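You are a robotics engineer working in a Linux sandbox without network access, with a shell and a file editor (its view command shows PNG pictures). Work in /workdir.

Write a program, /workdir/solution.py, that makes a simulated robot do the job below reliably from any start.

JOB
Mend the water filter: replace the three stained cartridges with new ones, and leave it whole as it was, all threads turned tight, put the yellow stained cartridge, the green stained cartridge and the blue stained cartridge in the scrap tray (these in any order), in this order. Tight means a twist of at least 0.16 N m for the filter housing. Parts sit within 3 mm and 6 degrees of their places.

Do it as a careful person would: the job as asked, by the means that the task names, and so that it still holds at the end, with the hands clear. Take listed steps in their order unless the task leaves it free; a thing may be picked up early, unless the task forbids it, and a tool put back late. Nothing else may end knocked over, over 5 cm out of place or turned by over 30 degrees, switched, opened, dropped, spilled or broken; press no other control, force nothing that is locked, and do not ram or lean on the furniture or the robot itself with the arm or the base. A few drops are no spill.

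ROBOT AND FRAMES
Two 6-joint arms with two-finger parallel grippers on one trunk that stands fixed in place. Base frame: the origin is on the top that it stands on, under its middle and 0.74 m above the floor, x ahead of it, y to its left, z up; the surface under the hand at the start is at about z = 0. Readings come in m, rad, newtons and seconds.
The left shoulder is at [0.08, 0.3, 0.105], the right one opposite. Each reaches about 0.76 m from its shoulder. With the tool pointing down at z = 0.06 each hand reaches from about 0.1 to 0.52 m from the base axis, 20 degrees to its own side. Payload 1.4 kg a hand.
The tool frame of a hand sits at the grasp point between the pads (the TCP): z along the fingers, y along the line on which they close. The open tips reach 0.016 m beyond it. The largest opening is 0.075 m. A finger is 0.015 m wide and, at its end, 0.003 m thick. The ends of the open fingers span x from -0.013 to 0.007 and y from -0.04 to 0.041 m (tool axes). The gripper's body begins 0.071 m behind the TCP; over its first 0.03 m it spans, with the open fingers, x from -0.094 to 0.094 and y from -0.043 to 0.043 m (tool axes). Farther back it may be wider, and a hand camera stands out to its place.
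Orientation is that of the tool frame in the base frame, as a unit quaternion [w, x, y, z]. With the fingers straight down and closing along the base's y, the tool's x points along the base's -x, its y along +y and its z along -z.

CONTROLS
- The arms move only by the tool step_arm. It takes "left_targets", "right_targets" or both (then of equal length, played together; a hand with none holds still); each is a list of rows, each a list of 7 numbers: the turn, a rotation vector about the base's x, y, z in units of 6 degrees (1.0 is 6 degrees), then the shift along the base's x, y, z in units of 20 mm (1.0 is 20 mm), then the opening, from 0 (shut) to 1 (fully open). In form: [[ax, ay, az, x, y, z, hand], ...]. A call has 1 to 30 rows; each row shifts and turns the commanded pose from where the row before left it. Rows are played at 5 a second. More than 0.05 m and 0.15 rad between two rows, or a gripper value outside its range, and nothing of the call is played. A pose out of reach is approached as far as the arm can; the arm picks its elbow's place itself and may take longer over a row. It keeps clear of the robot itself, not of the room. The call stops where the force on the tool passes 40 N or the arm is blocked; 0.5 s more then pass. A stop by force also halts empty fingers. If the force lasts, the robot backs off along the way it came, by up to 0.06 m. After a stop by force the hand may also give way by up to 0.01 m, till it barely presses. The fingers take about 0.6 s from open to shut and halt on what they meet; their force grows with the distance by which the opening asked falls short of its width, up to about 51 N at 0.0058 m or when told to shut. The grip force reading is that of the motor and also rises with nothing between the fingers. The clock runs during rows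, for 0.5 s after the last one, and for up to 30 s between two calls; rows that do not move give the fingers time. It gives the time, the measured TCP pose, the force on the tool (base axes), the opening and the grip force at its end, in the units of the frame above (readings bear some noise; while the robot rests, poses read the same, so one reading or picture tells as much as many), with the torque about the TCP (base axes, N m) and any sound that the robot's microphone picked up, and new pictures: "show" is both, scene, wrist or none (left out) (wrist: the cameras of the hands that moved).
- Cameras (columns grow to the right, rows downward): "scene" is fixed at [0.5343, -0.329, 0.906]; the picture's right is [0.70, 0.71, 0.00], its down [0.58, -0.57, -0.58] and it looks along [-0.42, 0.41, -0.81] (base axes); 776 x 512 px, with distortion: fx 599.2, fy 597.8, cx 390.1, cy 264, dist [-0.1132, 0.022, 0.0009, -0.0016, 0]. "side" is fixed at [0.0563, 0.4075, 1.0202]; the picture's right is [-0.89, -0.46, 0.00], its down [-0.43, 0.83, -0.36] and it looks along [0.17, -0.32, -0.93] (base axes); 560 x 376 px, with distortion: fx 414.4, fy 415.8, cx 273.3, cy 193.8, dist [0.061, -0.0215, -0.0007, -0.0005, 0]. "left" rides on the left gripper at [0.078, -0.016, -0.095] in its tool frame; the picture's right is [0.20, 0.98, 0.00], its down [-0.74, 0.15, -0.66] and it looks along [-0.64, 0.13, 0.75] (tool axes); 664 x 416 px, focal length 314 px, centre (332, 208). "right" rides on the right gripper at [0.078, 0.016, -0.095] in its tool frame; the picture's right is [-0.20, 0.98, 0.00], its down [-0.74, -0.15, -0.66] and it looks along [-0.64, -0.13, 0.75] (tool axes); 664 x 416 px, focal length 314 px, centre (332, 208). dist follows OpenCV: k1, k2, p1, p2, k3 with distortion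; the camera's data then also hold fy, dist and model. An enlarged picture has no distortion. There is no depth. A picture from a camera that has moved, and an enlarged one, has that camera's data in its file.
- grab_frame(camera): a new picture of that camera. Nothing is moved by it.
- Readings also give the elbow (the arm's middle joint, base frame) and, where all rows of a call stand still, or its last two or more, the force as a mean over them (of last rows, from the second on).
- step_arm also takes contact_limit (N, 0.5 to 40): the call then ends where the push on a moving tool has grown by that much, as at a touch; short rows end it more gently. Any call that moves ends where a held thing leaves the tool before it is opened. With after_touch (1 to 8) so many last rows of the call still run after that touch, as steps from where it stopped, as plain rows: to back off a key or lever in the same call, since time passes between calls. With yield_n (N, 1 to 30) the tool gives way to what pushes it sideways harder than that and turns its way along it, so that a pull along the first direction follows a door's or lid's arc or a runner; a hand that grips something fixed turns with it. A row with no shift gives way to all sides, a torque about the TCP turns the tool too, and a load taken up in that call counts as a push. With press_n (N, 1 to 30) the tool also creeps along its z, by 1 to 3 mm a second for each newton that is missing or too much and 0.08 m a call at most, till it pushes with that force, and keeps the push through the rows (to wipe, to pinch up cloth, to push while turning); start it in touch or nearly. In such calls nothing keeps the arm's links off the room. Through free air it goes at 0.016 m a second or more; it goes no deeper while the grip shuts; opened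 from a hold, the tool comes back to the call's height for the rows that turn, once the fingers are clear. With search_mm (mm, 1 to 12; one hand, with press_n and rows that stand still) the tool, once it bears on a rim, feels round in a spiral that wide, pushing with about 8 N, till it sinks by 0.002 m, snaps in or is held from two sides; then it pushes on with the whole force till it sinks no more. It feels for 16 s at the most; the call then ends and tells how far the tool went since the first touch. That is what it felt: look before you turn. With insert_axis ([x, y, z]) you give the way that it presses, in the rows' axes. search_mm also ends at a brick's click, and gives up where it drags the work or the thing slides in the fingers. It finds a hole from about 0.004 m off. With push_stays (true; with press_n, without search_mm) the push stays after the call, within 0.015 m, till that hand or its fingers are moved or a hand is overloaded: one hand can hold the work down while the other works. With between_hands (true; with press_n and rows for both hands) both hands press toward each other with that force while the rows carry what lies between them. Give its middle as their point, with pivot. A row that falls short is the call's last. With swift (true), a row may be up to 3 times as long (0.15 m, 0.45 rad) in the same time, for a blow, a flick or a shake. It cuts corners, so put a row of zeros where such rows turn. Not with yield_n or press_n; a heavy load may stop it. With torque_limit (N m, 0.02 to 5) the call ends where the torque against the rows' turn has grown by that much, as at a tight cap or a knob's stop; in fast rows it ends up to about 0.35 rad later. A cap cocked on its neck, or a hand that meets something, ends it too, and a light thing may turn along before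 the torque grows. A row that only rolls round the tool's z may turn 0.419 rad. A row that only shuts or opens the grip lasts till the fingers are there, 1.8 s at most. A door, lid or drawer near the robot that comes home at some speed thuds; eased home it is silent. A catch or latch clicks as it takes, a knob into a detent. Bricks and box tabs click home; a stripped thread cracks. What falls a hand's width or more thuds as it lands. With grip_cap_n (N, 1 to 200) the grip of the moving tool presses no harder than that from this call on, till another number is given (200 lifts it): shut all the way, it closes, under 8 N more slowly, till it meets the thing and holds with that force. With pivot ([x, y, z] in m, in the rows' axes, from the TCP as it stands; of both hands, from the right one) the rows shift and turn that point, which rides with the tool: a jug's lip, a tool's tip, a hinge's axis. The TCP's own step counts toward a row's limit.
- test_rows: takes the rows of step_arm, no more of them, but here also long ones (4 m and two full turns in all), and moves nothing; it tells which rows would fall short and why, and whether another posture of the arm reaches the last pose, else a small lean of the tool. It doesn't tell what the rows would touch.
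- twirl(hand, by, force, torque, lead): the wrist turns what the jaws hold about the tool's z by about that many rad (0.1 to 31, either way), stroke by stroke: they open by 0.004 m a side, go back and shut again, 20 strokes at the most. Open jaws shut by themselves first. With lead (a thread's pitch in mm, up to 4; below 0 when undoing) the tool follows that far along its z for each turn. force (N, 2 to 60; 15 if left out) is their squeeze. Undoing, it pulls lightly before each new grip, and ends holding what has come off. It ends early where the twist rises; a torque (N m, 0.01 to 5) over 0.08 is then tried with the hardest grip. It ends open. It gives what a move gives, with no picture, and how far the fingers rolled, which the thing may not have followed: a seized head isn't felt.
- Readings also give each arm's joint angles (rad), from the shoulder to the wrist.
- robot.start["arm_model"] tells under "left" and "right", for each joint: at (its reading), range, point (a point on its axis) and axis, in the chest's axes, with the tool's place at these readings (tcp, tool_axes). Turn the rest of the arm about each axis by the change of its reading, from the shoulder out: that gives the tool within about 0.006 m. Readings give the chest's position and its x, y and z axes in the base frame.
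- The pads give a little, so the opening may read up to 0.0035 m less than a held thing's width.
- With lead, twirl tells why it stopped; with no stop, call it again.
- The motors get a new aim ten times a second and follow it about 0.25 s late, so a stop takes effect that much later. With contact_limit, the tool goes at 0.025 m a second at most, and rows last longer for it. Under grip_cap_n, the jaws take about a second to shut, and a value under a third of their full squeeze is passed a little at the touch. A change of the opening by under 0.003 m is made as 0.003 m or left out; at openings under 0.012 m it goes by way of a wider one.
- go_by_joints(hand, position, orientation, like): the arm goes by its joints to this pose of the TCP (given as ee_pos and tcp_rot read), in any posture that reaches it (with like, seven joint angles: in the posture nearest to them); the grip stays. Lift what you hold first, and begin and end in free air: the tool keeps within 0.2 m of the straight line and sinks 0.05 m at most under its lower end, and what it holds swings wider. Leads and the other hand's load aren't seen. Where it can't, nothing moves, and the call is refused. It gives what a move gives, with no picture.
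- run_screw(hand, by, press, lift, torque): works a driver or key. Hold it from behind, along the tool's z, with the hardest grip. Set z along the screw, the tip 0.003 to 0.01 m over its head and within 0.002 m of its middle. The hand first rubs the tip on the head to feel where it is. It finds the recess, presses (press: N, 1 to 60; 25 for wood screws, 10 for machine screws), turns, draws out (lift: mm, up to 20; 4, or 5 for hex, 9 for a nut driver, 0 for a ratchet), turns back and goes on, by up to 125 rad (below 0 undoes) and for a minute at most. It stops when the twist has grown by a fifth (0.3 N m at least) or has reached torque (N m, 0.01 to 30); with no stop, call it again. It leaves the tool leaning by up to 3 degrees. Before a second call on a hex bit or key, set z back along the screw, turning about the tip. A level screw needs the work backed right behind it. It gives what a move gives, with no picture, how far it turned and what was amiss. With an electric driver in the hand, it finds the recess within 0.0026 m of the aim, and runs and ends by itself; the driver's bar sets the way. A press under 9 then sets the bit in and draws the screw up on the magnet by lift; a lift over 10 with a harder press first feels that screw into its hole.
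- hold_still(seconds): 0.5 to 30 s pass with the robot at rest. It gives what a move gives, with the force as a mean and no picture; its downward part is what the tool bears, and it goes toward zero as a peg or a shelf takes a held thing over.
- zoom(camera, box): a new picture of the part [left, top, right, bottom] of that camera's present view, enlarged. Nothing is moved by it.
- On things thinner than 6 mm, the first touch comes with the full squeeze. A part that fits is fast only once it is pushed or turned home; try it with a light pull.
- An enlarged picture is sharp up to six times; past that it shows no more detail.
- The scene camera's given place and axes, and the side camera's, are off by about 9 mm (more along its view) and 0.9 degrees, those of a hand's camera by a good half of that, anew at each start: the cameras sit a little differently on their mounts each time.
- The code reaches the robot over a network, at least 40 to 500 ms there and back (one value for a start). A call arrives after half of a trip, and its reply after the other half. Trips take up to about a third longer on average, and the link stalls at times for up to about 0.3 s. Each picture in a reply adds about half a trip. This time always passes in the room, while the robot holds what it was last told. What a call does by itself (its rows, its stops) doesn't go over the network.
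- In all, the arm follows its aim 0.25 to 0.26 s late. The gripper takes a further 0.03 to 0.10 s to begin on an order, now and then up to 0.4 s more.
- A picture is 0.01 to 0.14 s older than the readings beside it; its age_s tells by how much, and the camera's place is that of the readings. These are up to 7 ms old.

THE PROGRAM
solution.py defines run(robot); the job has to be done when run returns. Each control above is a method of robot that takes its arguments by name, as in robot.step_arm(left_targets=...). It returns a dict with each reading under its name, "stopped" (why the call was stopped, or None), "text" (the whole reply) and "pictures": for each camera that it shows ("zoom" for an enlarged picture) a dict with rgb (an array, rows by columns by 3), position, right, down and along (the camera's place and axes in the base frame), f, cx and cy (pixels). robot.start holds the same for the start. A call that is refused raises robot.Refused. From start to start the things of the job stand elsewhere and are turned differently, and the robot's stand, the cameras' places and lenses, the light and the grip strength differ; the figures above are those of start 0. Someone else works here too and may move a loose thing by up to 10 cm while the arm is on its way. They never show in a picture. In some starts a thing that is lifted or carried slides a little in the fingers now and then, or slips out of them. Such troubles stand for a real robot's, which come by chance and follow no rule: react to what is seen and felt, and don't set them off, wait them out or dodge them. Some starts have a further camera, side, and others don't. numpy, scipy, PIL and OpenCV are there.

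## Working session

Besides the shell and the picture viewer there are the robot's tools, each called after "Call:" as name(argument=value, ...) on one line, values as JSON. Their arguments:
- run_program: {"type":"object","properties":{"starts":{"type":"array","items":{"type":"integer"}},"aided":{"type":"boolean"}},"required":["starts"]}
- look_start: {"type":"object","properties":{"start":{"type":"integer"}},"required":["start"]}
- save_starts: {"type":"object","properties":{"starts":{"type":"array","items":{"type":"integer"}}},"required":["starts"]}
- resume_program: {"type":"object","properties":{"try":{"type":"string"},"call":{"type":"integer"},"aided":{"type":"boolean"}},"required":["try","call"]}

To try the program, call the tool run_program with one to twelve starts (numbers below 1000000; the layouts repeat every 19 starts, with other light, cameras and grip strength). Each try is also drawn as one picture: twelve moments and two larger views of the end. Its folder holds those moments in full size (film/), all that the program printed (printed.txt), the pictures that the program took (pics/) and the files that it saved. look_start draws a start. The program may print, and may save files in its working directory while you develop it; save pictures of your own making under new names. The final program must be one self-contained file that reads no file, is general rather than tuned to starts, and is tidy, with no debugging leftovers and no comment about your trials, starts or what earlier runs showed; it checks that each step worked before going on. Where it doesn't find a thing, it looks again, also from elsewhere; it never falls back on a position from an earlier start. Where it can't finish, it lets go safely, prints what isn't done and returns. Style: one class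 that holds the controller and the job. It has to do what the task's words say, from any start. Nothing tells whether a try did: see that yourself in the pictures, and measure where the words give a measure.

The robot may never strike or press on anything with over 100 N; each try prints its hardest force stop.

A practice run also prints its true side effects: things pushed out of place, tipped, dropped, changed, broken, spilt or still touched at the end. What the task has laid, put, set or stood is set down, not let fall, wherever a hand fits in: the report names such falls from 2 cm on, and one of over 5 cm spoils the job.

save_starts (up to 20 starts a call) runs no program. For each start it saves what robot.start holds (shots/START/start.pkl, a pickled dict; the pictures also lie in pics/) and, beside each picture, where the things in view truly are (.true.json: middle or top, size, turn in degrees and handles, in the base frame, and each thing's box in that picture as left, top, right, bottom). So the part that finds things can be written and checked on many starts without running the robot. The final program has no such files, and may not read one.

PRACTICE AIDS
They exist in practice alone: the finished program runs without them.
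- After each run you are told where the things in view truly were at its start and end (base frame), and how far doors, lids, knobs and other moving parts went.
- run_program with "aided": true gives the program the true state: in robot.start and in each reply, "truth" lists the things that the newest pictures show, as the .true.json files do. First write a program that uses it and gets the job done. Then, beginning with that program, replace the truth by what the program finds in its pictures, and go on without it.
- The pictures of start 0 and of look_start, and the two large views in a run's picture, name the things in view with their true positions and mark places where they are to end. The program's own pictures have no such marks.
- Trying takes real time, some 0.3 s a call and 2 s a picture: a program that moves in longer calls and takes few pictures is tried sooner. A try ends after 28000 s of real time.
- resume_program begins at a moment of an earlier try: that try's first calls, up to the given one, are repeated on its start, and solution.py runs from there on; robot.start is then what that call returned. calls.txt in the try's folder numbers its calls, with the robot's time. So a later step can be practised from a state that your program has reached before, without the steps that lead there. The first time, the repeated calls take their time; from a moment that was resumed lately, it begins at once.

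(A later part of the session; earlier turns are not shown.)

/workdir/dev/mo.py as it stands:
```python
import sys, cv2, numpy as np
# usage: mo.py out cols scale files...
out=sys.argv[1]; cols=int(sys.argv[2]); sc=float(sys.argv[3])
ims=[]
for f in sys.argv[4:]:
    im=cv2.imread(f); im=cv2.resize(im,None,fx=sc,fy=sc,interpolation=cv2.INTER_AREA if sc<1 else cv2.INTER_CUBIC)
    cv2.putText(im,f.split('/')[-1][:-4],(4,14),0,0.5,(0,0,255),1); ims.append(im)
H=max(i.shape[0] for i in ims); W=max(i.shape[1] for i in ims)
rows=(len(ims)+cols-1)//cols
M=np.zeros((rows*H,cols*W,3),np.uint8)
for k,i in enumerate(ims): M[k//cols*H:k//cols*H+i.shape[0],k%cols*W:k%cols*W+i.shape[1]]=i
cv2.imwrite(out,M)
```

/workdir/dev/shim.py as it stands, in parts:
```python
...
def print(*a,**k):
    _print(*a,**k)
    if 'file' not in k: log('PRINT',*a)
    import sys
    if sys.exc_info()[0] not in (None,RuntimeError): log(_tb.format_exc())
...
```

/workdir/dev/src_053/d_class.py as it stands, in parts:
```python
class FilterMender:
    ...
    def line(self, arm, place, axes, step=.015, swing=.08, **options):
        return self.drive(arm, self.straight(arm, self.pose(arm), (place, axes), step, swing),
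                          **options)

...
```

```bash
cd /workdir; sed -n 820,1190p src/d_class.py
```

```text
            self.line(arm, way.place - push * UP, way.axes, step=.005, learn=0)
            before, height = height, self.load_height(arm, target)
            if before - height < .0015:
                break
        if height > (.014 if self.bears_down(arm) else .007):
            arm.snags.append(self.motors(arm))
            raise RuntimeError(f'{arm.load.name} does not come down')

    def release(self, arm, way, target, site):
        thing, left = arm.load, carried(arm.grasp, *self.pose(arm))
        self.set_fingers(arm, thing.opening)
        thing.foot, thing.axis, thing.site, arm.load = left.foot, target.axis, site, None
        self.line(arm, way.place + .06 * UP, way.axes, step=.01)
        arm.gap = FULL_GAP
        self.inspect(arm, thing, self.angles(arm))

    def set_down(self, arm, target, site):
        thing = arm.load
        self.travel(arm, self.best_way(arm, thing, arm.grasp, target, site).hover)
        view = self.hand_view(arm)
        if site == 'tray' and inside(view, project(view, self.tray_rim())).sum() > 7:
            if not (self.measure_tray(view) and self.in_tray(target.foot, .031)
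                    and all(other.site for other in self.things)):
                raise RuntimeError('the place in the scrap tray is not where it was')
        way = self.best_way(arm, thing, arm.grasp, target, site)
        self.line(arm, way.place + .012 * UP, way.axes)
        self.lower(arm, way, target)
        self.release(arm, way, target, site)

    def line_up(self, arm, way, height):
        """Bring the load to that height over its seat, by what the hand camera shows of both."""
        for _ in range(4):
            self.approach(arm, way.place + height * UP, way.axes, .0012)
            self.measure_filter(self.hand_view(arm), close=True)
            target, load = self.seat(arm.load), carried(arm.grasp, *self.pose(arm))
            way.place, way.axes = upright_pose(arm.grasp, way.axes, target)
            if np.hypot(*(load.foot - target.foot)[:2]) < .0013 and load.axis[2] > np.cos(2 * DEG):
                break
        return target

    def insert(self, arm):
        """Put the load on its station: a cartridge over the spigot, a housing over the neck."""
        thing, visited = arm.load, []
        near = self.best_way(arm, thing, arm.grasp, self.seat(thing), 'station').hover
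        blinds = [other for other in self.placed() if other.site != 'station']
        points = self.station_marks(thing.colour)
        if not any(self.measure_filter(self.look(arm, points, blinds, near, visited))
                   for _ in range(3)):
            raise RuntimeError('the filter is not where it was')
        way = self.best_way(arm, thing, arm.grasp, self.seat(thing), 'station')
        entry = (NECK_HEIGHT - THREAD_RISE) if thing.bands is HOUSING_BANDS else SPIGOT_HEIGHT
        self.travel(arm, way.hover)
        for _ in range(3):
            target = self.line_up(arm, way, entry + .005)
            pressed = way.place + (entry - .011) * UP
            self.line(arm, pressed, way.axes, step=.004, learn=0)
            if self.load_height(arm, target) > max(entry - .006, entry / 2):
                self.wiggle(arm, pressed, way.axes)
            if self.load_height(arm, target) < max(entry - .006, entry / 2):
                if thing.bands is not HOUSING_BANDS:
                    self.lower(arm, way, target)
                return self.release(arm, way, target, 'station')
            self.line(arm, way.place + (entry + .015) * UP, way.axes, step=.005, learn=0)
        arm.lag = usual_lags()
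        self.line(arm, way.above + .005 * UP, way.axes, step=.01)
        self.park(thing, 'station')
        raise RuntimeError(f'{thing.name} did not go on its station')

    def wiggle(self, arm, place, axes):
        """Circle and twist the load a little while it bears lightly on a rim."""
        t = np.linspace(0, 1, 25)[1:]
        places = place + .004 * np.sin(np.pi * t)[:, None] * heading(4 * np.pi * t)
        twisted = about(2, .2 * np.sin(2 * np.pi * t)) @ axes
        self.drive(arm, true_angles(arm.side, places, twisted, arm.model), learn=0)

    def transfer(self, thing, site):
        """Bring the thing to its station or the tray, by way of the table if need be."""
        targets = [self.seat(thing)] if site == 'station' else self.tray_places(thing)
        merit, arm, grasp, target = self.plan(thing, targets, site)
        if merit <= .15 * .2 ** thing.detours and (thing.detours < 3 or thing.site == 'hand'):
            thing.detours += 1
            return self.park(thing, site)
        if not merit:
            raise RuntimeError(f'no way was found to move {thing.name}')
        self.pick(arm, thing, grasp)
        if site == 'station':
            return self.insert(arm)
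        near = self.best_way(arm, thing, arm.grasp, target, site).hover
        if not (self.seek_tray(arm, near) and all(other.site for other in self.things)):
            raise RuntimeError('the scrap tray is not where it was')
        merit, _, _, target = self.plan(thing, self.tray_places(thing), site)
        if merit:
            self.set_down(arm, target, site)

    def park(self, thing, site):
        """Stand the thing on the table, where it can be taken again for the given site."""
        goal = self.seat(thing) if site == 'station' else self.tray_places(thing)[0]
        merit, arm, grasp, target = self.plan(thing, self.table_places(thing), 'table',
                                              self.merits(thing, goal, site))
        if not merit:
            raise RuntimeError(f'no way was found to move {thing.name}')
        self.pick(arm, thing, grasp)
        self.set_down(arm, target, 'table')

    def stand_up(self, thing):
        """Stand a fallen thing on the table; first, if need be, drag it clear or lay it anew."""
        places = self.table_places(thing)[::2]
        plans = [self.plan(thing, places, 'table')]
        if plans[0][0] < .25:
            onward = np.max([self.merits(thing, place, 'table') for place in places[:60:6]], 0)
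            centres = np.array([place.foot for place in places]) + thing.radius * UP
            roomy = centres[distance(centres, self.solids(thing)) > .08]
            targets = [centred(thing.bands, centre, axis) for centre in roomy[::2]
                       for axis in heading(SPINS[::2])]
            plans.append(self.plan(thing, targets, 'table', onward))
        merit, arm, grasp, target = max(plans, key=lambda plan: plan[0] * (1 + (plan is plans[0])))
        if merit < .12 and thing.site != 'hand' and self.drag(thing):
            return
        if not merit:
            raise RuntimeError(f'no way was found to move {thing.name}')
        self.pick(arm, thing, grasp)
        self.set_down(arm, target, 'table')

    def plan_drag(self, thing, arms):
        """The arm, the pose just above the thing's back, and the shift that gives it most room."""
        way = Record(merit=0)
        for arm, tilt in product(arms, np.array([90, -90, 70, -70]) * DEG):
            grasp = grasp_of(thing, tilt, thing.length / 2, thing.radius + .032)
            place, axes, hover, merit = self.ways(arm, thing, grasp, thing, .04, thing.radius)
            merit *= ramp(-axes[:, 2, 2], .6, 1)
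            i = merit.argmax()
            if merit[i] > way.merit:
                way = Record(merit=merit[i], arm=arm, place=place[i], axes=axes[i], hover=hover[i])
        if not way.merit:
            return None
        shifts = np.arange(7)[:, None, None] * .01 * heading(SPINS)
        core = thing.foot + np.outer(np.linspace(.01, thing.length - .01, 5), thing.axis)
        room = distance(core + shifts[..., None, :], self.solids(thing))
        gain = (np.minimum(room, .07).mean(-1)
                - 9 * (room[0].min() - np.minimum.accumulate(room.min(-1))))
        q = true_angles(way.arm.side, way.place + shifts, way.axes, way.arm.model)
        hand = np.minimum(self.clearance(way.arm, q, [thing], gap=thing.radius), joint_margin(q))
        gain[np.minimum.accumulate(hand) < .002] = -1
        way.shift = shifts.reshape(-1, 3)[gain.argmax()]
        return way if gain.max() > gain[0, 0] + .003 else None

    def drag(self, thing):
        """Slide a lying thing clear under the fingertips; tells whether there was a way to."""
        way = self.plan_drag(thing, self.arms)
        if not way:
            return False
        arm = way.arm
        self.inspect(arm, thing, way.hover)
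        way = thing.fallen and self.plan_drag(thing, [arm])
        if not way:
            return True
        self.travel(arm, way.hover)
        self.set_fingers(arm, thing.radius)
        self.approach(arm, way.place + .012 * way.axes[:, 2], way.axes, .003)
        place, axes, _ = forward(arm.side, arm.command)
        self.send(arm, [inverse(arm.side, place + t * way.shift, axes)
                        for t in [0] * 8 + [*eased(20)]], press_n=3)
        self.realign(arm)
        self.line(arm, self.pose(arm)[0] + .05 * UP, way.axes, step=.006)
        thing.foot = thing.foot + way.shift
        self.set_fingers(arm, FULL_GAP)
        self.inspect(arm, thing, self.angles(arm))
        return True

    # ------------------------------------------------------------ the threads

    def plan_strokes(self, housing, arms):
        """The longest stroke that has room: the arm, the axes at its ends, and the way in."""
        best, target = Record(value=0), part(housing.bands, housing.foot)
        for arm, tilt in product(arms, TILTS[:7]):
            grasp = grasp_of(housing, tilt)
            _, axes, _, merit = self.ways(arm, housing, grasp, target, 0)
            _, _, hover, access = self.ways(arm, housing, grasp, target, .045)
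            for first, steps in product(range(len(SPINS)), range(3, 10)):
                span = np.arange(first, first + steps + 1) % len(SPINS)
                entry = span[access[span].argmax()]
                value = (min(merit[span].min(), 1.5 * access[entry], .5) * steps ** .7
                         * (1 - .5 * abs(tilt - 20 * DEG)) * (1 + .1 * merit[span].mean()))
                if value > best.value:
                    best = Record(value=value, arm=arm, ends=axes[span[[0, -1]]],
                                  entry=axes[entry], hover=hover[entry])
        if not best.value:
            raise RuntimeError(f'there is no room to turn {housing.name}')
        return best

    def wind(self, housing, way, amount):
        """Turn a housing by strokes, undoing it if way is 1; tells whether the thread ended."""
        strokes = self.plan_strokes(housing, self.arms)
        arm, turned, ended = strokes.arm, 0, False
        self.inspect(arm, housing, strokes.hover)
        strokes = self.plan_strokes(housing, [arm])
        first, last = strokes.ends[::way]
        self.travel(arm, strokes.hover)
        self.check(arm, housing)
        self.line(arm, housing.foot + housing.grip_height * UP, strokes.entry)
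        while turned < amount and not ended:
            place = housing.foot + housing.grip_height * UP
            self.line(arm, place, first, swing=.11)
            self.grip(arm, housing)
            housing.free = housing.tight = False
            before = self.pose(arm)[1]
            if way > 0 and housing.foot[2] < DECK + THREAD_RISE / 2:
                self.line(arm, place + .002 * UP, last, swing=.1, learn=0)
            else:
                ended = self.stroke(arm, place + (.003 if way > 0 else -.002) * UP, last, way)
            step = abs(turn_vector(self.pose(arm)[1] @ before.T)[2])
            height = housing.foot[2] + way * step * THREAD_PITCH / (2 * np.pi)
            housing.foot = np.r_[housing.foot[:2], np.clip(height, DECK, DECK + THREAD_RISE)]
            turned += step
            self.set_fingers(arm, FULL_GAP)
        self.line(arm, place, strokes.entry, swing=.11)
        self.line(arm, place + .04 * UP, strokes.entry)
        return arm, ended

    def stroke(self, arm, place, last, way):
        """Turn to the last axes, feeling into each rise of the twist; tells if the thread ends."""
        for _ in range(4):
            if way * turn_vector(last @ self.pose(arm)[1].T)[2] < .1:
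                break
            arrived = self.line(arm, place, last, swing=.075, learn=0, torque_limit=.3)
            if arrived and -way * self.read(arm, 'moment')[2] < TIGHT_TWIST - .1:
                break
            if self.meets_stop(arm, way):
                return True
        return False

    def meets_stop(self, arm, way):
        """Turn on in small steps; tells whether the twist rose as at the end of a thread."""
        felt = 0
        for count in range(7):
            place, axes, _ = forward(arm.side, arm.command)
            onward = inverse(arm.side, place, about(2, way * 3 * DEG) @ axes)
            if joint_margin(onward) < .01:
                break
            self.send(arm, [onward])
            twist = -way * self.read(arm, 'moment')[2]
            felt += twist * (twist > TIGHT_TWIST)
            if felt > 1.6 * TIGHT_TWIST:
                return True
            if count > 1 and twist < TIGHT_TWIST / 2:
                break
        return False

    def unscrew(self, housing):
        risen = (housing.foot[2] - DECK) / THREAD_PITCH * 2 * np.pi * (not housing.tight)
        self.wind(housing, 1, max(THREAD_TURN - risen, 0) + 2.2)
        housing.free = True

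    def tighten(self, housing):
        arm, tight = self.wind(housing, -1, THREAD_TURN + 2.5 * np.pi)
        self.inspect(arm, housing, self.angles(arm))
        if not (tight and housing.seated and housing.foot[2] < DECK + .002):
            housing.seated = housing.seated and housing.foot[2] < DECK + THREAD_RISE / 2
            raise RuntimeError(f'{housing.name} did not come tight')
        housing.tight, housing.foot, housing.axis = True, self.station(housing.colour), UP

    # ------------------------------------------------------------ the job

    def next_step(self):
        """The first thing that is still to do, or None."""
        if self.centre is None or self.filter_misses > 2:
            return self.find_filter
        for arm in self.arms:
            if len(arm.sights) < 6:
                return partial(self.calibrate, arm)
        if not self.tray:
            return self.find_tray
        if any(thing.site is None for thing in self.things):
            return self.find_things
        held = [arm.load for arm in self.arms if arm.load]
        for thing in held or self.things:
            if thing.fallen and not (thing.site == 'tray' and thing is self.stained[thing.colour]):
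                return partial(self.stand_up, thing)
        for colour in COLOURS:
            housing, stained, new = self.housings[colour], self.stained[colour], self.new[colour]
            if housing.site == 'station' and not (housing.free or new.seated and housing.seated):
                return partial(self.unscrew, housing)
            if not new.seated:
                if housing.site in ('station', 'hand'):
                    return partial(self.park, housing, 'station')
                if stained.site in ('station', 'hand'):
                    return partial(self.park, stained, 'tray')
                return partial(self.transfer, new, 'station')
            if not housing.seated:
                return partial(self.transfer, housing, 'station')
            if not housing.tight:
                return partial(self.tighten, housing)
        for stained in held or self.stained.values():
            if stained.site != 'tray':
                return partial(self.transfer, stained, 'tray')
        return None

    def free_hands(self):
        """After a setback: note a lost load, let go of what is fixed, and rise into free air."""
        for arm in (arm for arm in self.arms if arm.rest is None):
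            arm.lag = usual_lags()
            if arm.load and not self.holds(arm, arm.load):
                arm.load.foot = carried(arm.grasp, *self.pose(arm)).foot
                arm.load.site, arm.load = None, None
            if not arm.load and arm.gap < FULL_GAP:
                self.set_fingers(arm, min(arm.gap + SQUEEZE + FINGER_ROOM, FULL_GAP))
            self.rise_clear(arm)
            arm.gap = arm.gap if arm.load else FULL_GAP

    def begin(self):
        for arm in self.arms:
            x, y, _ = self.pose(arm)[0]
            self.line(arm, np.array([x - .04, y, .2]), attitude(0., 20 * DEG))

    def attempt(self, step):
        """Take a step; tells whether it went without a setback."""
        try:
            step()
            return True
        except (RuntimeError, ValueError, IndexError) as setback:
            print(f'Setback: {setback}.')
            if step != self.free_hands:
                self.attempt(self.free_hands)
            return False

    def not_done(self):
        left = [f'{new.name} is not in the filter' for new in self.new.values() if not new.seated]
        left += [f'{item.name} is not tight' for item in self.housings.values() if not item.tight]
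        return left + [f'{stained.name} is not in the scrap tray'
                       for stained in self.stained.values() if stained.site != 'tray']

    def put_aside(self, arm):
        """Set the load down on the table, standing or lying, so that the job can be given up."""
        thing = arm.load
        places = self.table_places(thing)[:60:3]
        places += [centred(thing.bands, place.foot + thing.radius * UP, axis)
                   for place in places[:5] for axis in heading(SPINS[::3])]
        merit, _, _, target = self.plan(thing, places, 'table')
        if not merit:
            raise RuntimeError(f'no place was found for {thing.name}')
        self.set_down(arm, target, 'table')

    def work(self):
        setbacks = 0
        for _ in range(90):
            step = self.next_step()
            if step is None or setbacks > 20:
                break
            if not self.attempt(step):
                setbacks += 8 if step == self.find_things else 1
        for arm, _ in product(self.arms, range(3)):
            if arm.load:
                self.attempt(partial(self.put_aside, arm))
        for arm in self.arms:
            self.attempt(partial(self.rest, arm))
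        left = self.not_done()
        print(f"Not done: {'; '.join(left)}." if left else 'The job is done.')


def run(robot):
    mender = FilterMender(robot)
    mender.attempt(mender.begin)
    mender.work()
```

```bash
cd /workdir; ls runs/058_start206/film; ls runs/058_start206/pics | grep -v json | tr '\n' ' ' | head -c 4000; echo; awk '{print $1,$2,$4}' runs/058_start206/calls.txt | awk '$3=="go_by_joints"' | tr '\n' ';'
```

```text
00_0s.png
01_48s.png
02_130s.png
03_201s.png
04_314s.png
05_469s.png
06_724s.png
07_851s.png
08_1003s.png
09_1240s.png
10_1575s.png
11_1748s.png
000_left.png 000_right.png 000_scene.png 000_side.png 011_scene.png 012_side.png 013_zoom.png 014_zoom.png 015_scene.png 016_side.png 017_zoom.png 018_zoom.png 023_left.png 026_left.png 028_left.png 031_left.png 034_left.png 036_left.png 043_right.png 046_right.png 048_right.png 051_right.png 053_right.png 056_right.png 059_scene.png 060_side.png 065_left.png 069_scene.png 070_side.png 071_zoom.png 072_zoom.png 073_zoom.png 074_zoom.png 075_zoom.png 076_zoom.png 080_right.png 082_right.png 085_right.png 087_right.png 090_right.png 171_scene.png 172_side.png 178_left.png 180_left.png 185_left.png 188_left.png 195_left.png 196_scene.png 197_side.png 203_right.png 205_right.png 209_right.png 211_right.png 219_right.png 221_right.png 223_right.png 227_right.png 230_right.png 234_right.png 237_right.png 245_right.png 250_left.png 253_left.png 262_scene.png 263_side.png 264_zoom.png 265_zoom.png 266_zoom.png 267_zoom.png 268_zoom.png 271_left.png 273_left.png 275_left.png 281_left.png 283_left.png 289_left.png 295_left.png 299_left.png 304_left.png 310_right.png 312_right.png 396_right.png 398_right.png 400_right.png 446_scene.png 447_side.png 452_left.png 454_left.png 460_left.png 462_left.png 470_left.png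 471_scene.png 472_side.png 477_right.png 479_right.png 483_right.png 485_right.png 492_right.png 495_right.png 497_right.png 501_right.png 503_right.png 509_right.png 512_right.png 519_right.png 521_right.png 523_right.png 528_right.png 530_right.png 536_right.png 541_right.png 543_right.png 545_right.png 620_right.png 624_left.png 626_left.png 663_scene.png 664_side.png 666_left.png 668_left.png 673_left.png 675_left.png 682_left.png 683_scene.png 684_side.png 686_left.png 688_left.png 693_left.png 695_left.png 702_left.png 707_right.png 709_right.png 713_right.png 715_right.png 719_right.png 722_right.png 729_right.png 731_right.png 733_right.png 737_right.png 739_right.png 745_right.png 750_right.png 755_right.png 760_right.png 769_right.png 774_right.png 779_right.png 784_right.png 790_right.png 795_right.png 800_right.png 805_right.png 812_right.png 816_left.png 818_left.png 869_left.png 871_left.png 873_left.png 878_left.png 880_left.png 882_left.png 889_left.png 891_left.png 893_left.png 897_left.png 899_left.png 901_left.png 908_left.png 910_left.png 912_left.png 916_left.png 918_left.png 920_left.png 927_left.png 
1 0.8 go_by_joints;3 3.8 go_by_joints;5 6.6 go_by_joints;7 11.6 go_by_joints;17 20.9 go_by_joints;32 58.3 go_by_joints;49 97.9 go_by_joints;63 117.7 go_by_joints;110 214.2 go_by_joints;145 288.0 go_by_joints;169 336.8 go_by_joints;212 416.6 go_by_joints;221 434.5 go_by_joints;269 527.3 go_by_joints;278 543.4 go_by_joints;287 557.3 go_by_joints;300 582.6 go_by_joints;337 668.0 go_by_joints;342 675.5 go_by_joints;377 754.7 go_by_joints;386 777.8 go_by_joints;402 816.7 go_by_joints;427 860.9 go_by_joints;500 986.2 go_by_joints;505 991.6 go_by_joints;519 1030.2 go_by_joints;524 1035.1 go_by_joints;533 1056.3 go_by_joints;538 1068.4 go_by_joints;546 1081.5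 go_by_joints;555 1103.5 go_by_joints;560 1110.8 go_by_joints;569 1127.3 go_by_joints;650 1312.9 go_by_joints;756 1514.2 go_by_joints;769 1548.7 go_by_joints;782 1584.7 go_by_joints;791 1605.9 go_by_joints;800 1626.5 go_by_joints;
```

```bash
cd /workdir; R=runs/058_start206; python dev/mo.py /tmp/m1.png 4 0.5 $R/pics/{719,722,729,731,733,737,739,745,750,755,760,769,774,779,784,790,795,800,805,812}_right.png; sed -n 645,760p $R/calls.txt | awk '{printf "%s:%s:%s ", $1,$2,$4}'
```

```text
645:1301.6:step_arm 646:1303.2:step_arm 647:1303.3:grab_frame 648:1310.3:step_arm 649:1312.1:step_arm 650:1312.9:go_by_joints 651:1316.9:step_arm 652:1317.0:grab_frame 653:1318.8:step_arm 654:1318.9:grab_frame 655:1321.5:step_arm 656:1323.4:step_arm 657:1325.4:step_arm 658:1325.5:grab_frame 659:1331.5:step_arm 660:1331.6:grab_frame 661:1336.5:step_arm 662:1338.7:step_arm 663:1340.8:step_arm 664:1340.9:grab_frame 665:1343.4:step_arm 666:1343.5:grab_frame 667:1345.4:step_arm 668:1346.8:step_arm 669:1348.0:step_arm 670:1349.2:step_arm 671:1351.4:step_arm 672:1354.7:step_arm 673:1354.8:grab_frame 674:1358.1:step_arm 675:1358.2:grab_frame 676:1360.3:step_arm 677:1360.4:grab_frame 678:1363.1:step_arm 679:1364.3:step_arm 680:1366.5:step_arm 681:1366.5:grab_frame 682:1370.1:step_arm 683:1370.2:grab_frame 684:1374.8:step_arm 685:1377.8:step_arm 686:1380.0:step_arm 687:1382.2:step_arm 688:1384.2:step_arm 689:1384.3:grab_frame 690:1386.7:step_arm 691:1388.7:step_arm 692:1391.0:step_arm 693:1393.0:step_arm 694:1393.1:grab_frame 695:1395.5:step_arm 696:1397.5:step_arm 697:1399.5:step_arm 698:1401.7:step_arm 699:1401.8:grab_frame 700:1404.0:step_arm 701:1406.2:step_arm 702:1408.4:step_arm 703:1410.4:step_arm 704:1410.5:grab_frame 705:1412.5:step_arm 706:1418.1:step_arm 707:1419.7:step_arm 708:1421.7:step_arm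 709:1423.7:step_arm 710:1425.7:step_arm 711:1427.9:step_arm 712:1428.0:grab_frame 713:1430.4:step_arm 714:1432.4:step_arm 715:1434.4:step_arm 716:1436.3:step_arm 717:1436.4:grab_frame 718:1438.7:step_arm 719:1440.7:step_arm 720:1442.7:step_arm 721:1444.7:step_arm 722:1444.7:grab_frame 723:1447.0:step_arm 724:1449.0:step_arm 725:1451.0:step_arm 726:1453.2:step_arm 727:1453.4:grab_frame 728:1455.2:step_arm 729:1460.8:step_arm 730:1462.4:step_arm 731:1464.4:step_arm 732:1466.4:step_arm 733:1466.5:grab_frame 734:1468.8:step_arm 735:1470.8:step_arm 736:1472.8:step_arm 737:1474.8:step_arm 738:1474.8:grab_frame 739:1477.1:step_arm 740:1479.1:step_arm 741:1481.1:step_arm 742:1483.1:step_arm 743:1483.2:grab_frame 744:1485.4:step_arm 745:1487.4:step_arm 746:1489.4:step_arm 747:1491.6:step_arm 748:1491.7:grab_frame 749:1493.7:step_arm 750:1499.2:step_arm 751:1500.5:step_arm 752:1502.7:step_arm 753:1505.8:step_arm 754:1505.9:grab_frame 755:1513.4:step_arm 756:1514.2:go_by_joints 757:1520.6:step_arm 758:1520.7:grab_frame 759:1523.7:step_arm 760:1523.8:grab_frame 
```

View /tmp/m1.png

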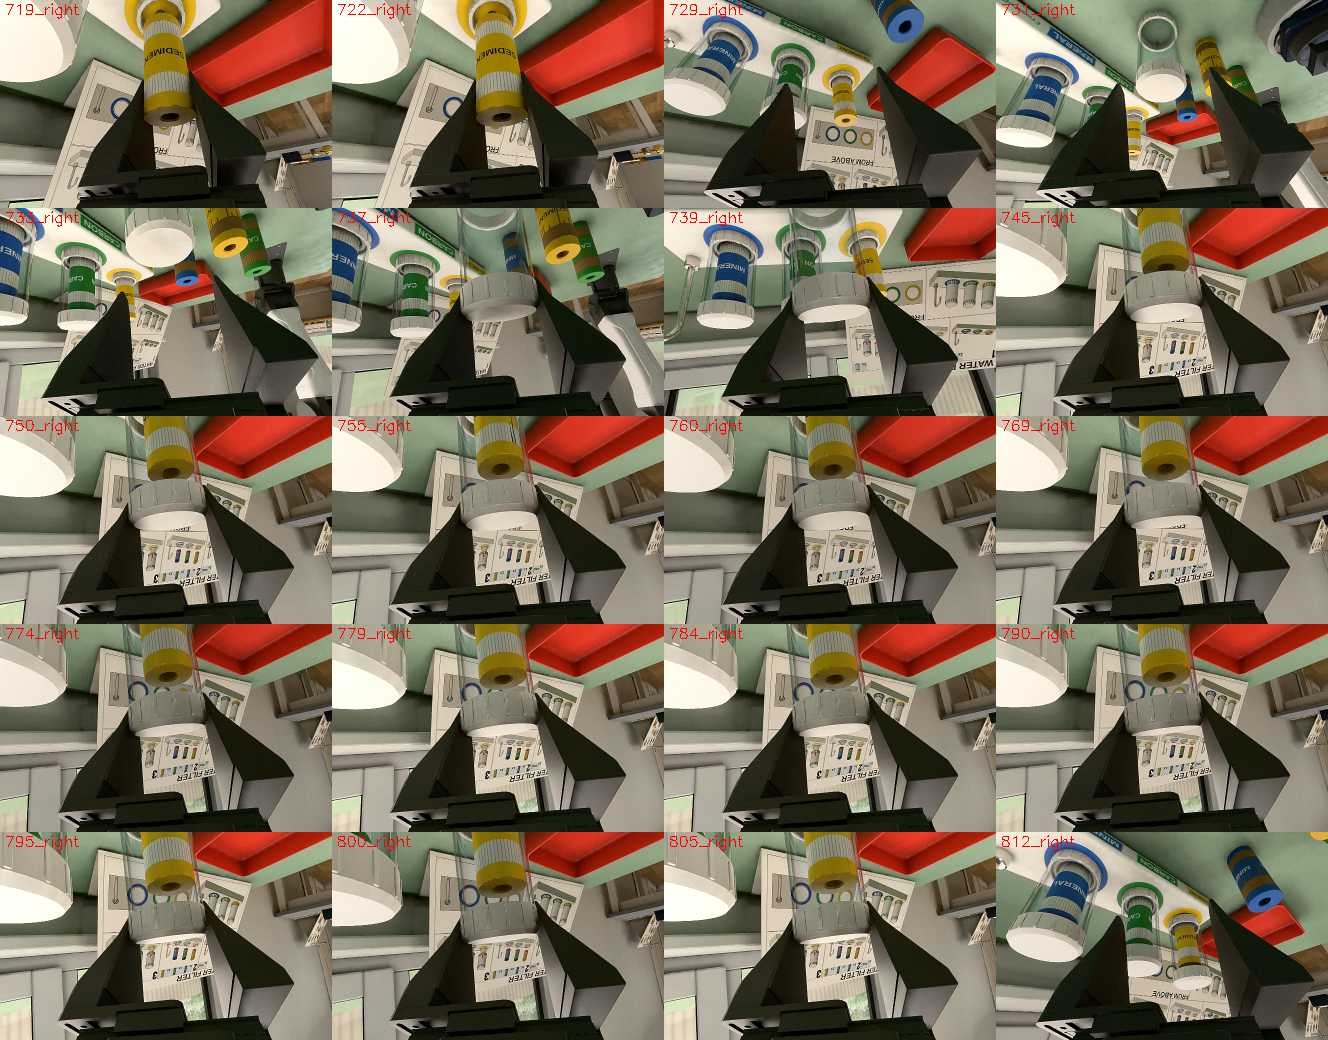

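```bash
cd /workdir; cat > /tmp/ends.py <<'E'
import cv2,glob,numpy as np,sys
ims=[]
for d in sorted(glob.glob('/workdir/runs/%s_start*'%sys.argv[1])):
    f=sorted(glob.glob(d+'/film/*.png'))[-1]
    im=cv2.imread(f); h,w=im.shape[:2]
    im=im[int(.2*h):int(.78*h),int(.1*w):int(.85*w)]
    im=cv2.resize(im,(480,int(480*im.shape[0]/im.shape[1])),interpolation=cv2.INTER_AREA)
    cv2.putText(im,d.split('start')[-1],(5,20),0,.7,(0,0,255),2); ims.append(im)
h=min(i.shape[0] for i in ims); ims=[i[:h] for i in ims]
while len(ims)%3: ims.append(ims[0]*0)
cv2.imwrite('/tmp/ends.png',np.vstack([np.hstack(ims[i:i+3]) for i in range(0,len(ims),3)]))
E
python /tmp/ends.py 058
python - <<'E'
import cv2,numpy as np,glob
fs=sorted(glob.glob('/workdir/runs/058_start206/film/*.png'))
ims=[cv2.imread(f) for f in fs]; h,w=ims[0].shape[:2]; print(h,w)
out=[]
for i in (0,2,6,8,9,10,11):
    c=ims[i][int(.36*h):int(.6*h),int(.4*w):int(.76*w)]
    c=cv2.resize(c,None,fx=2,fy=2,interpolation=cv2.INTER_CUBIC)
    cv2.line(c,(0,int(c.shape[0]*.68)),(c.shape[1],int(c.shape[0]*.68)),(0,0,255),1)
    cv2.putText(c,fs[i].split('_')[-1],(5,20),0,.7,(0,0,255),2); out.append(c)
out.append(out[0]*0)
cv2.imwrite('/tmp/m2.png',np.vstack([np.hstack(out[i:i+2]) for i in range(0,8,2)]))
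E
```

```text
400 640
```

View /tmp/ends.png

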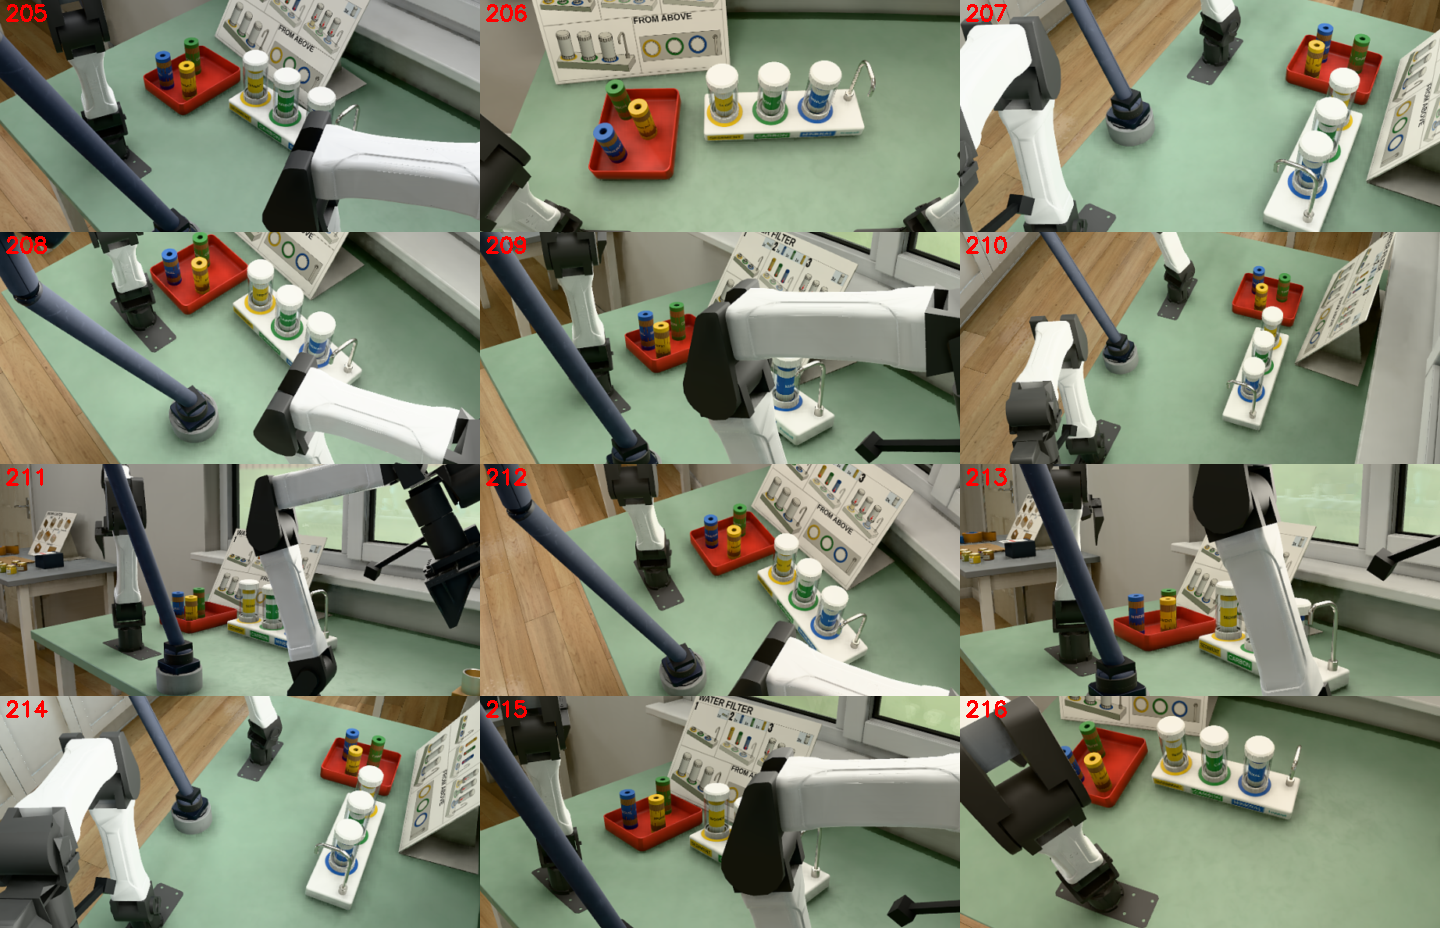

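View /tmp/m2.png

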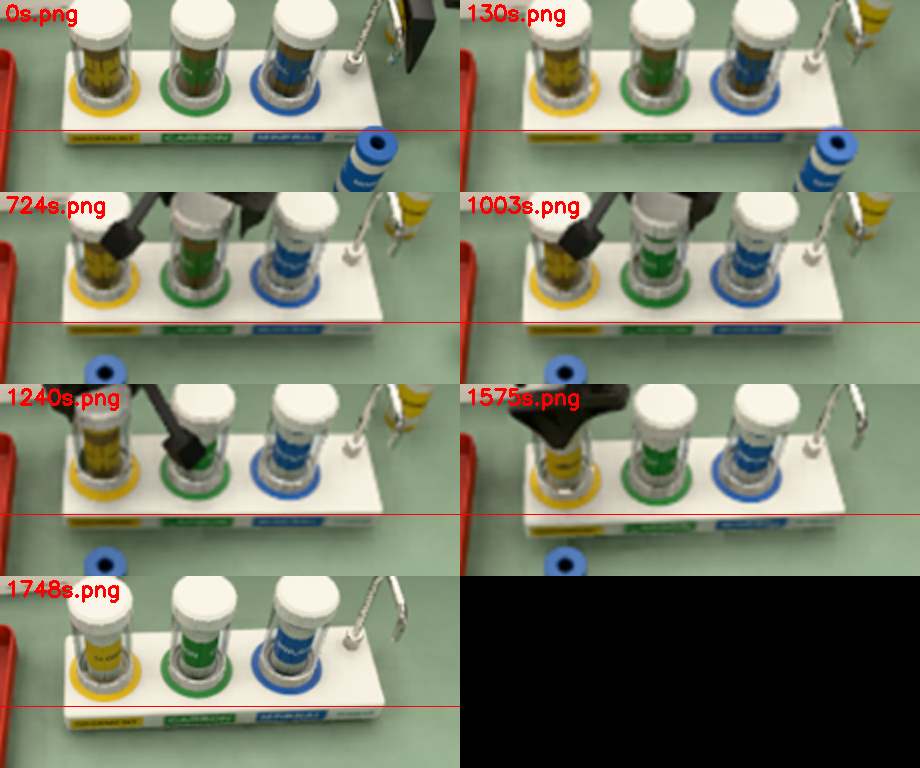

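```bash
cd /workdir; cat > /tmp/ins.py <<'E'
import glob,re,sys
# count line-up pictures: grab_frame calls preceded by 2..4 step_arm of ~2 s
for d in sorted(glob.glob('/workdir/runs/05[78]_start*')):
    L=[l.split() for l in open(d+'/calls.txt')]
    t=[float(l[1]) for l in L]; n=[l[3] for l in L]
    runs=[];cur=0;first=None
    prev=None
    for i in range(1,len(L)):
        if n[i]=='grab_frame':
            seg=range(prev+1,i) if prev else []
            dts=[t[j]-t[j-1] for j in seg]
            ok=1<=len(dts)<=9 and all(n[j]=='step_arm' for j in seg) and 1.7<dts[-1]<2.6 and len(dts)>=2 and 1.7<dts[-2]<3.2
            if ok: cur+=1; first=first or t[i]
            else:
                if cur>2: runs.append((int(first),cur))
                cur=0;first=None
            prev=i
    print(d[-3:],runs)
E
python /tmp/ins.py; R=runs/058_start206; python dev/mo.py /tmp/m1.png 4 0.5 $R/pics/{230,234,237}_right.png $R/pics/{289,295,299}_left.png $R/pics/{503,509,530,536}_right.png  $R/pics/{760,774}_right.png
```

```text
179 []
180 []
181 [(407, 3)]
182 [(1347, 3)]
183 []
184 [(553, 4)]
185 []
187 [(522, 4)]
189 [(518, 3), (1433, 3)]
197 []
200 [(1273, 3)]
204 []
205 [(384, 3), (432, 3), (1265, 3), (1307, 3)]
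206 [(491, 3), (1384, 12)]
207 [(1290, 3)]
208 []
209 []
210 [(793, 5), (1263, 3)]
211 [(830, 3), (873, 4)]
212 []
213 []
214 [(912, 3)]
215 [(497, 3)]
216 []
```

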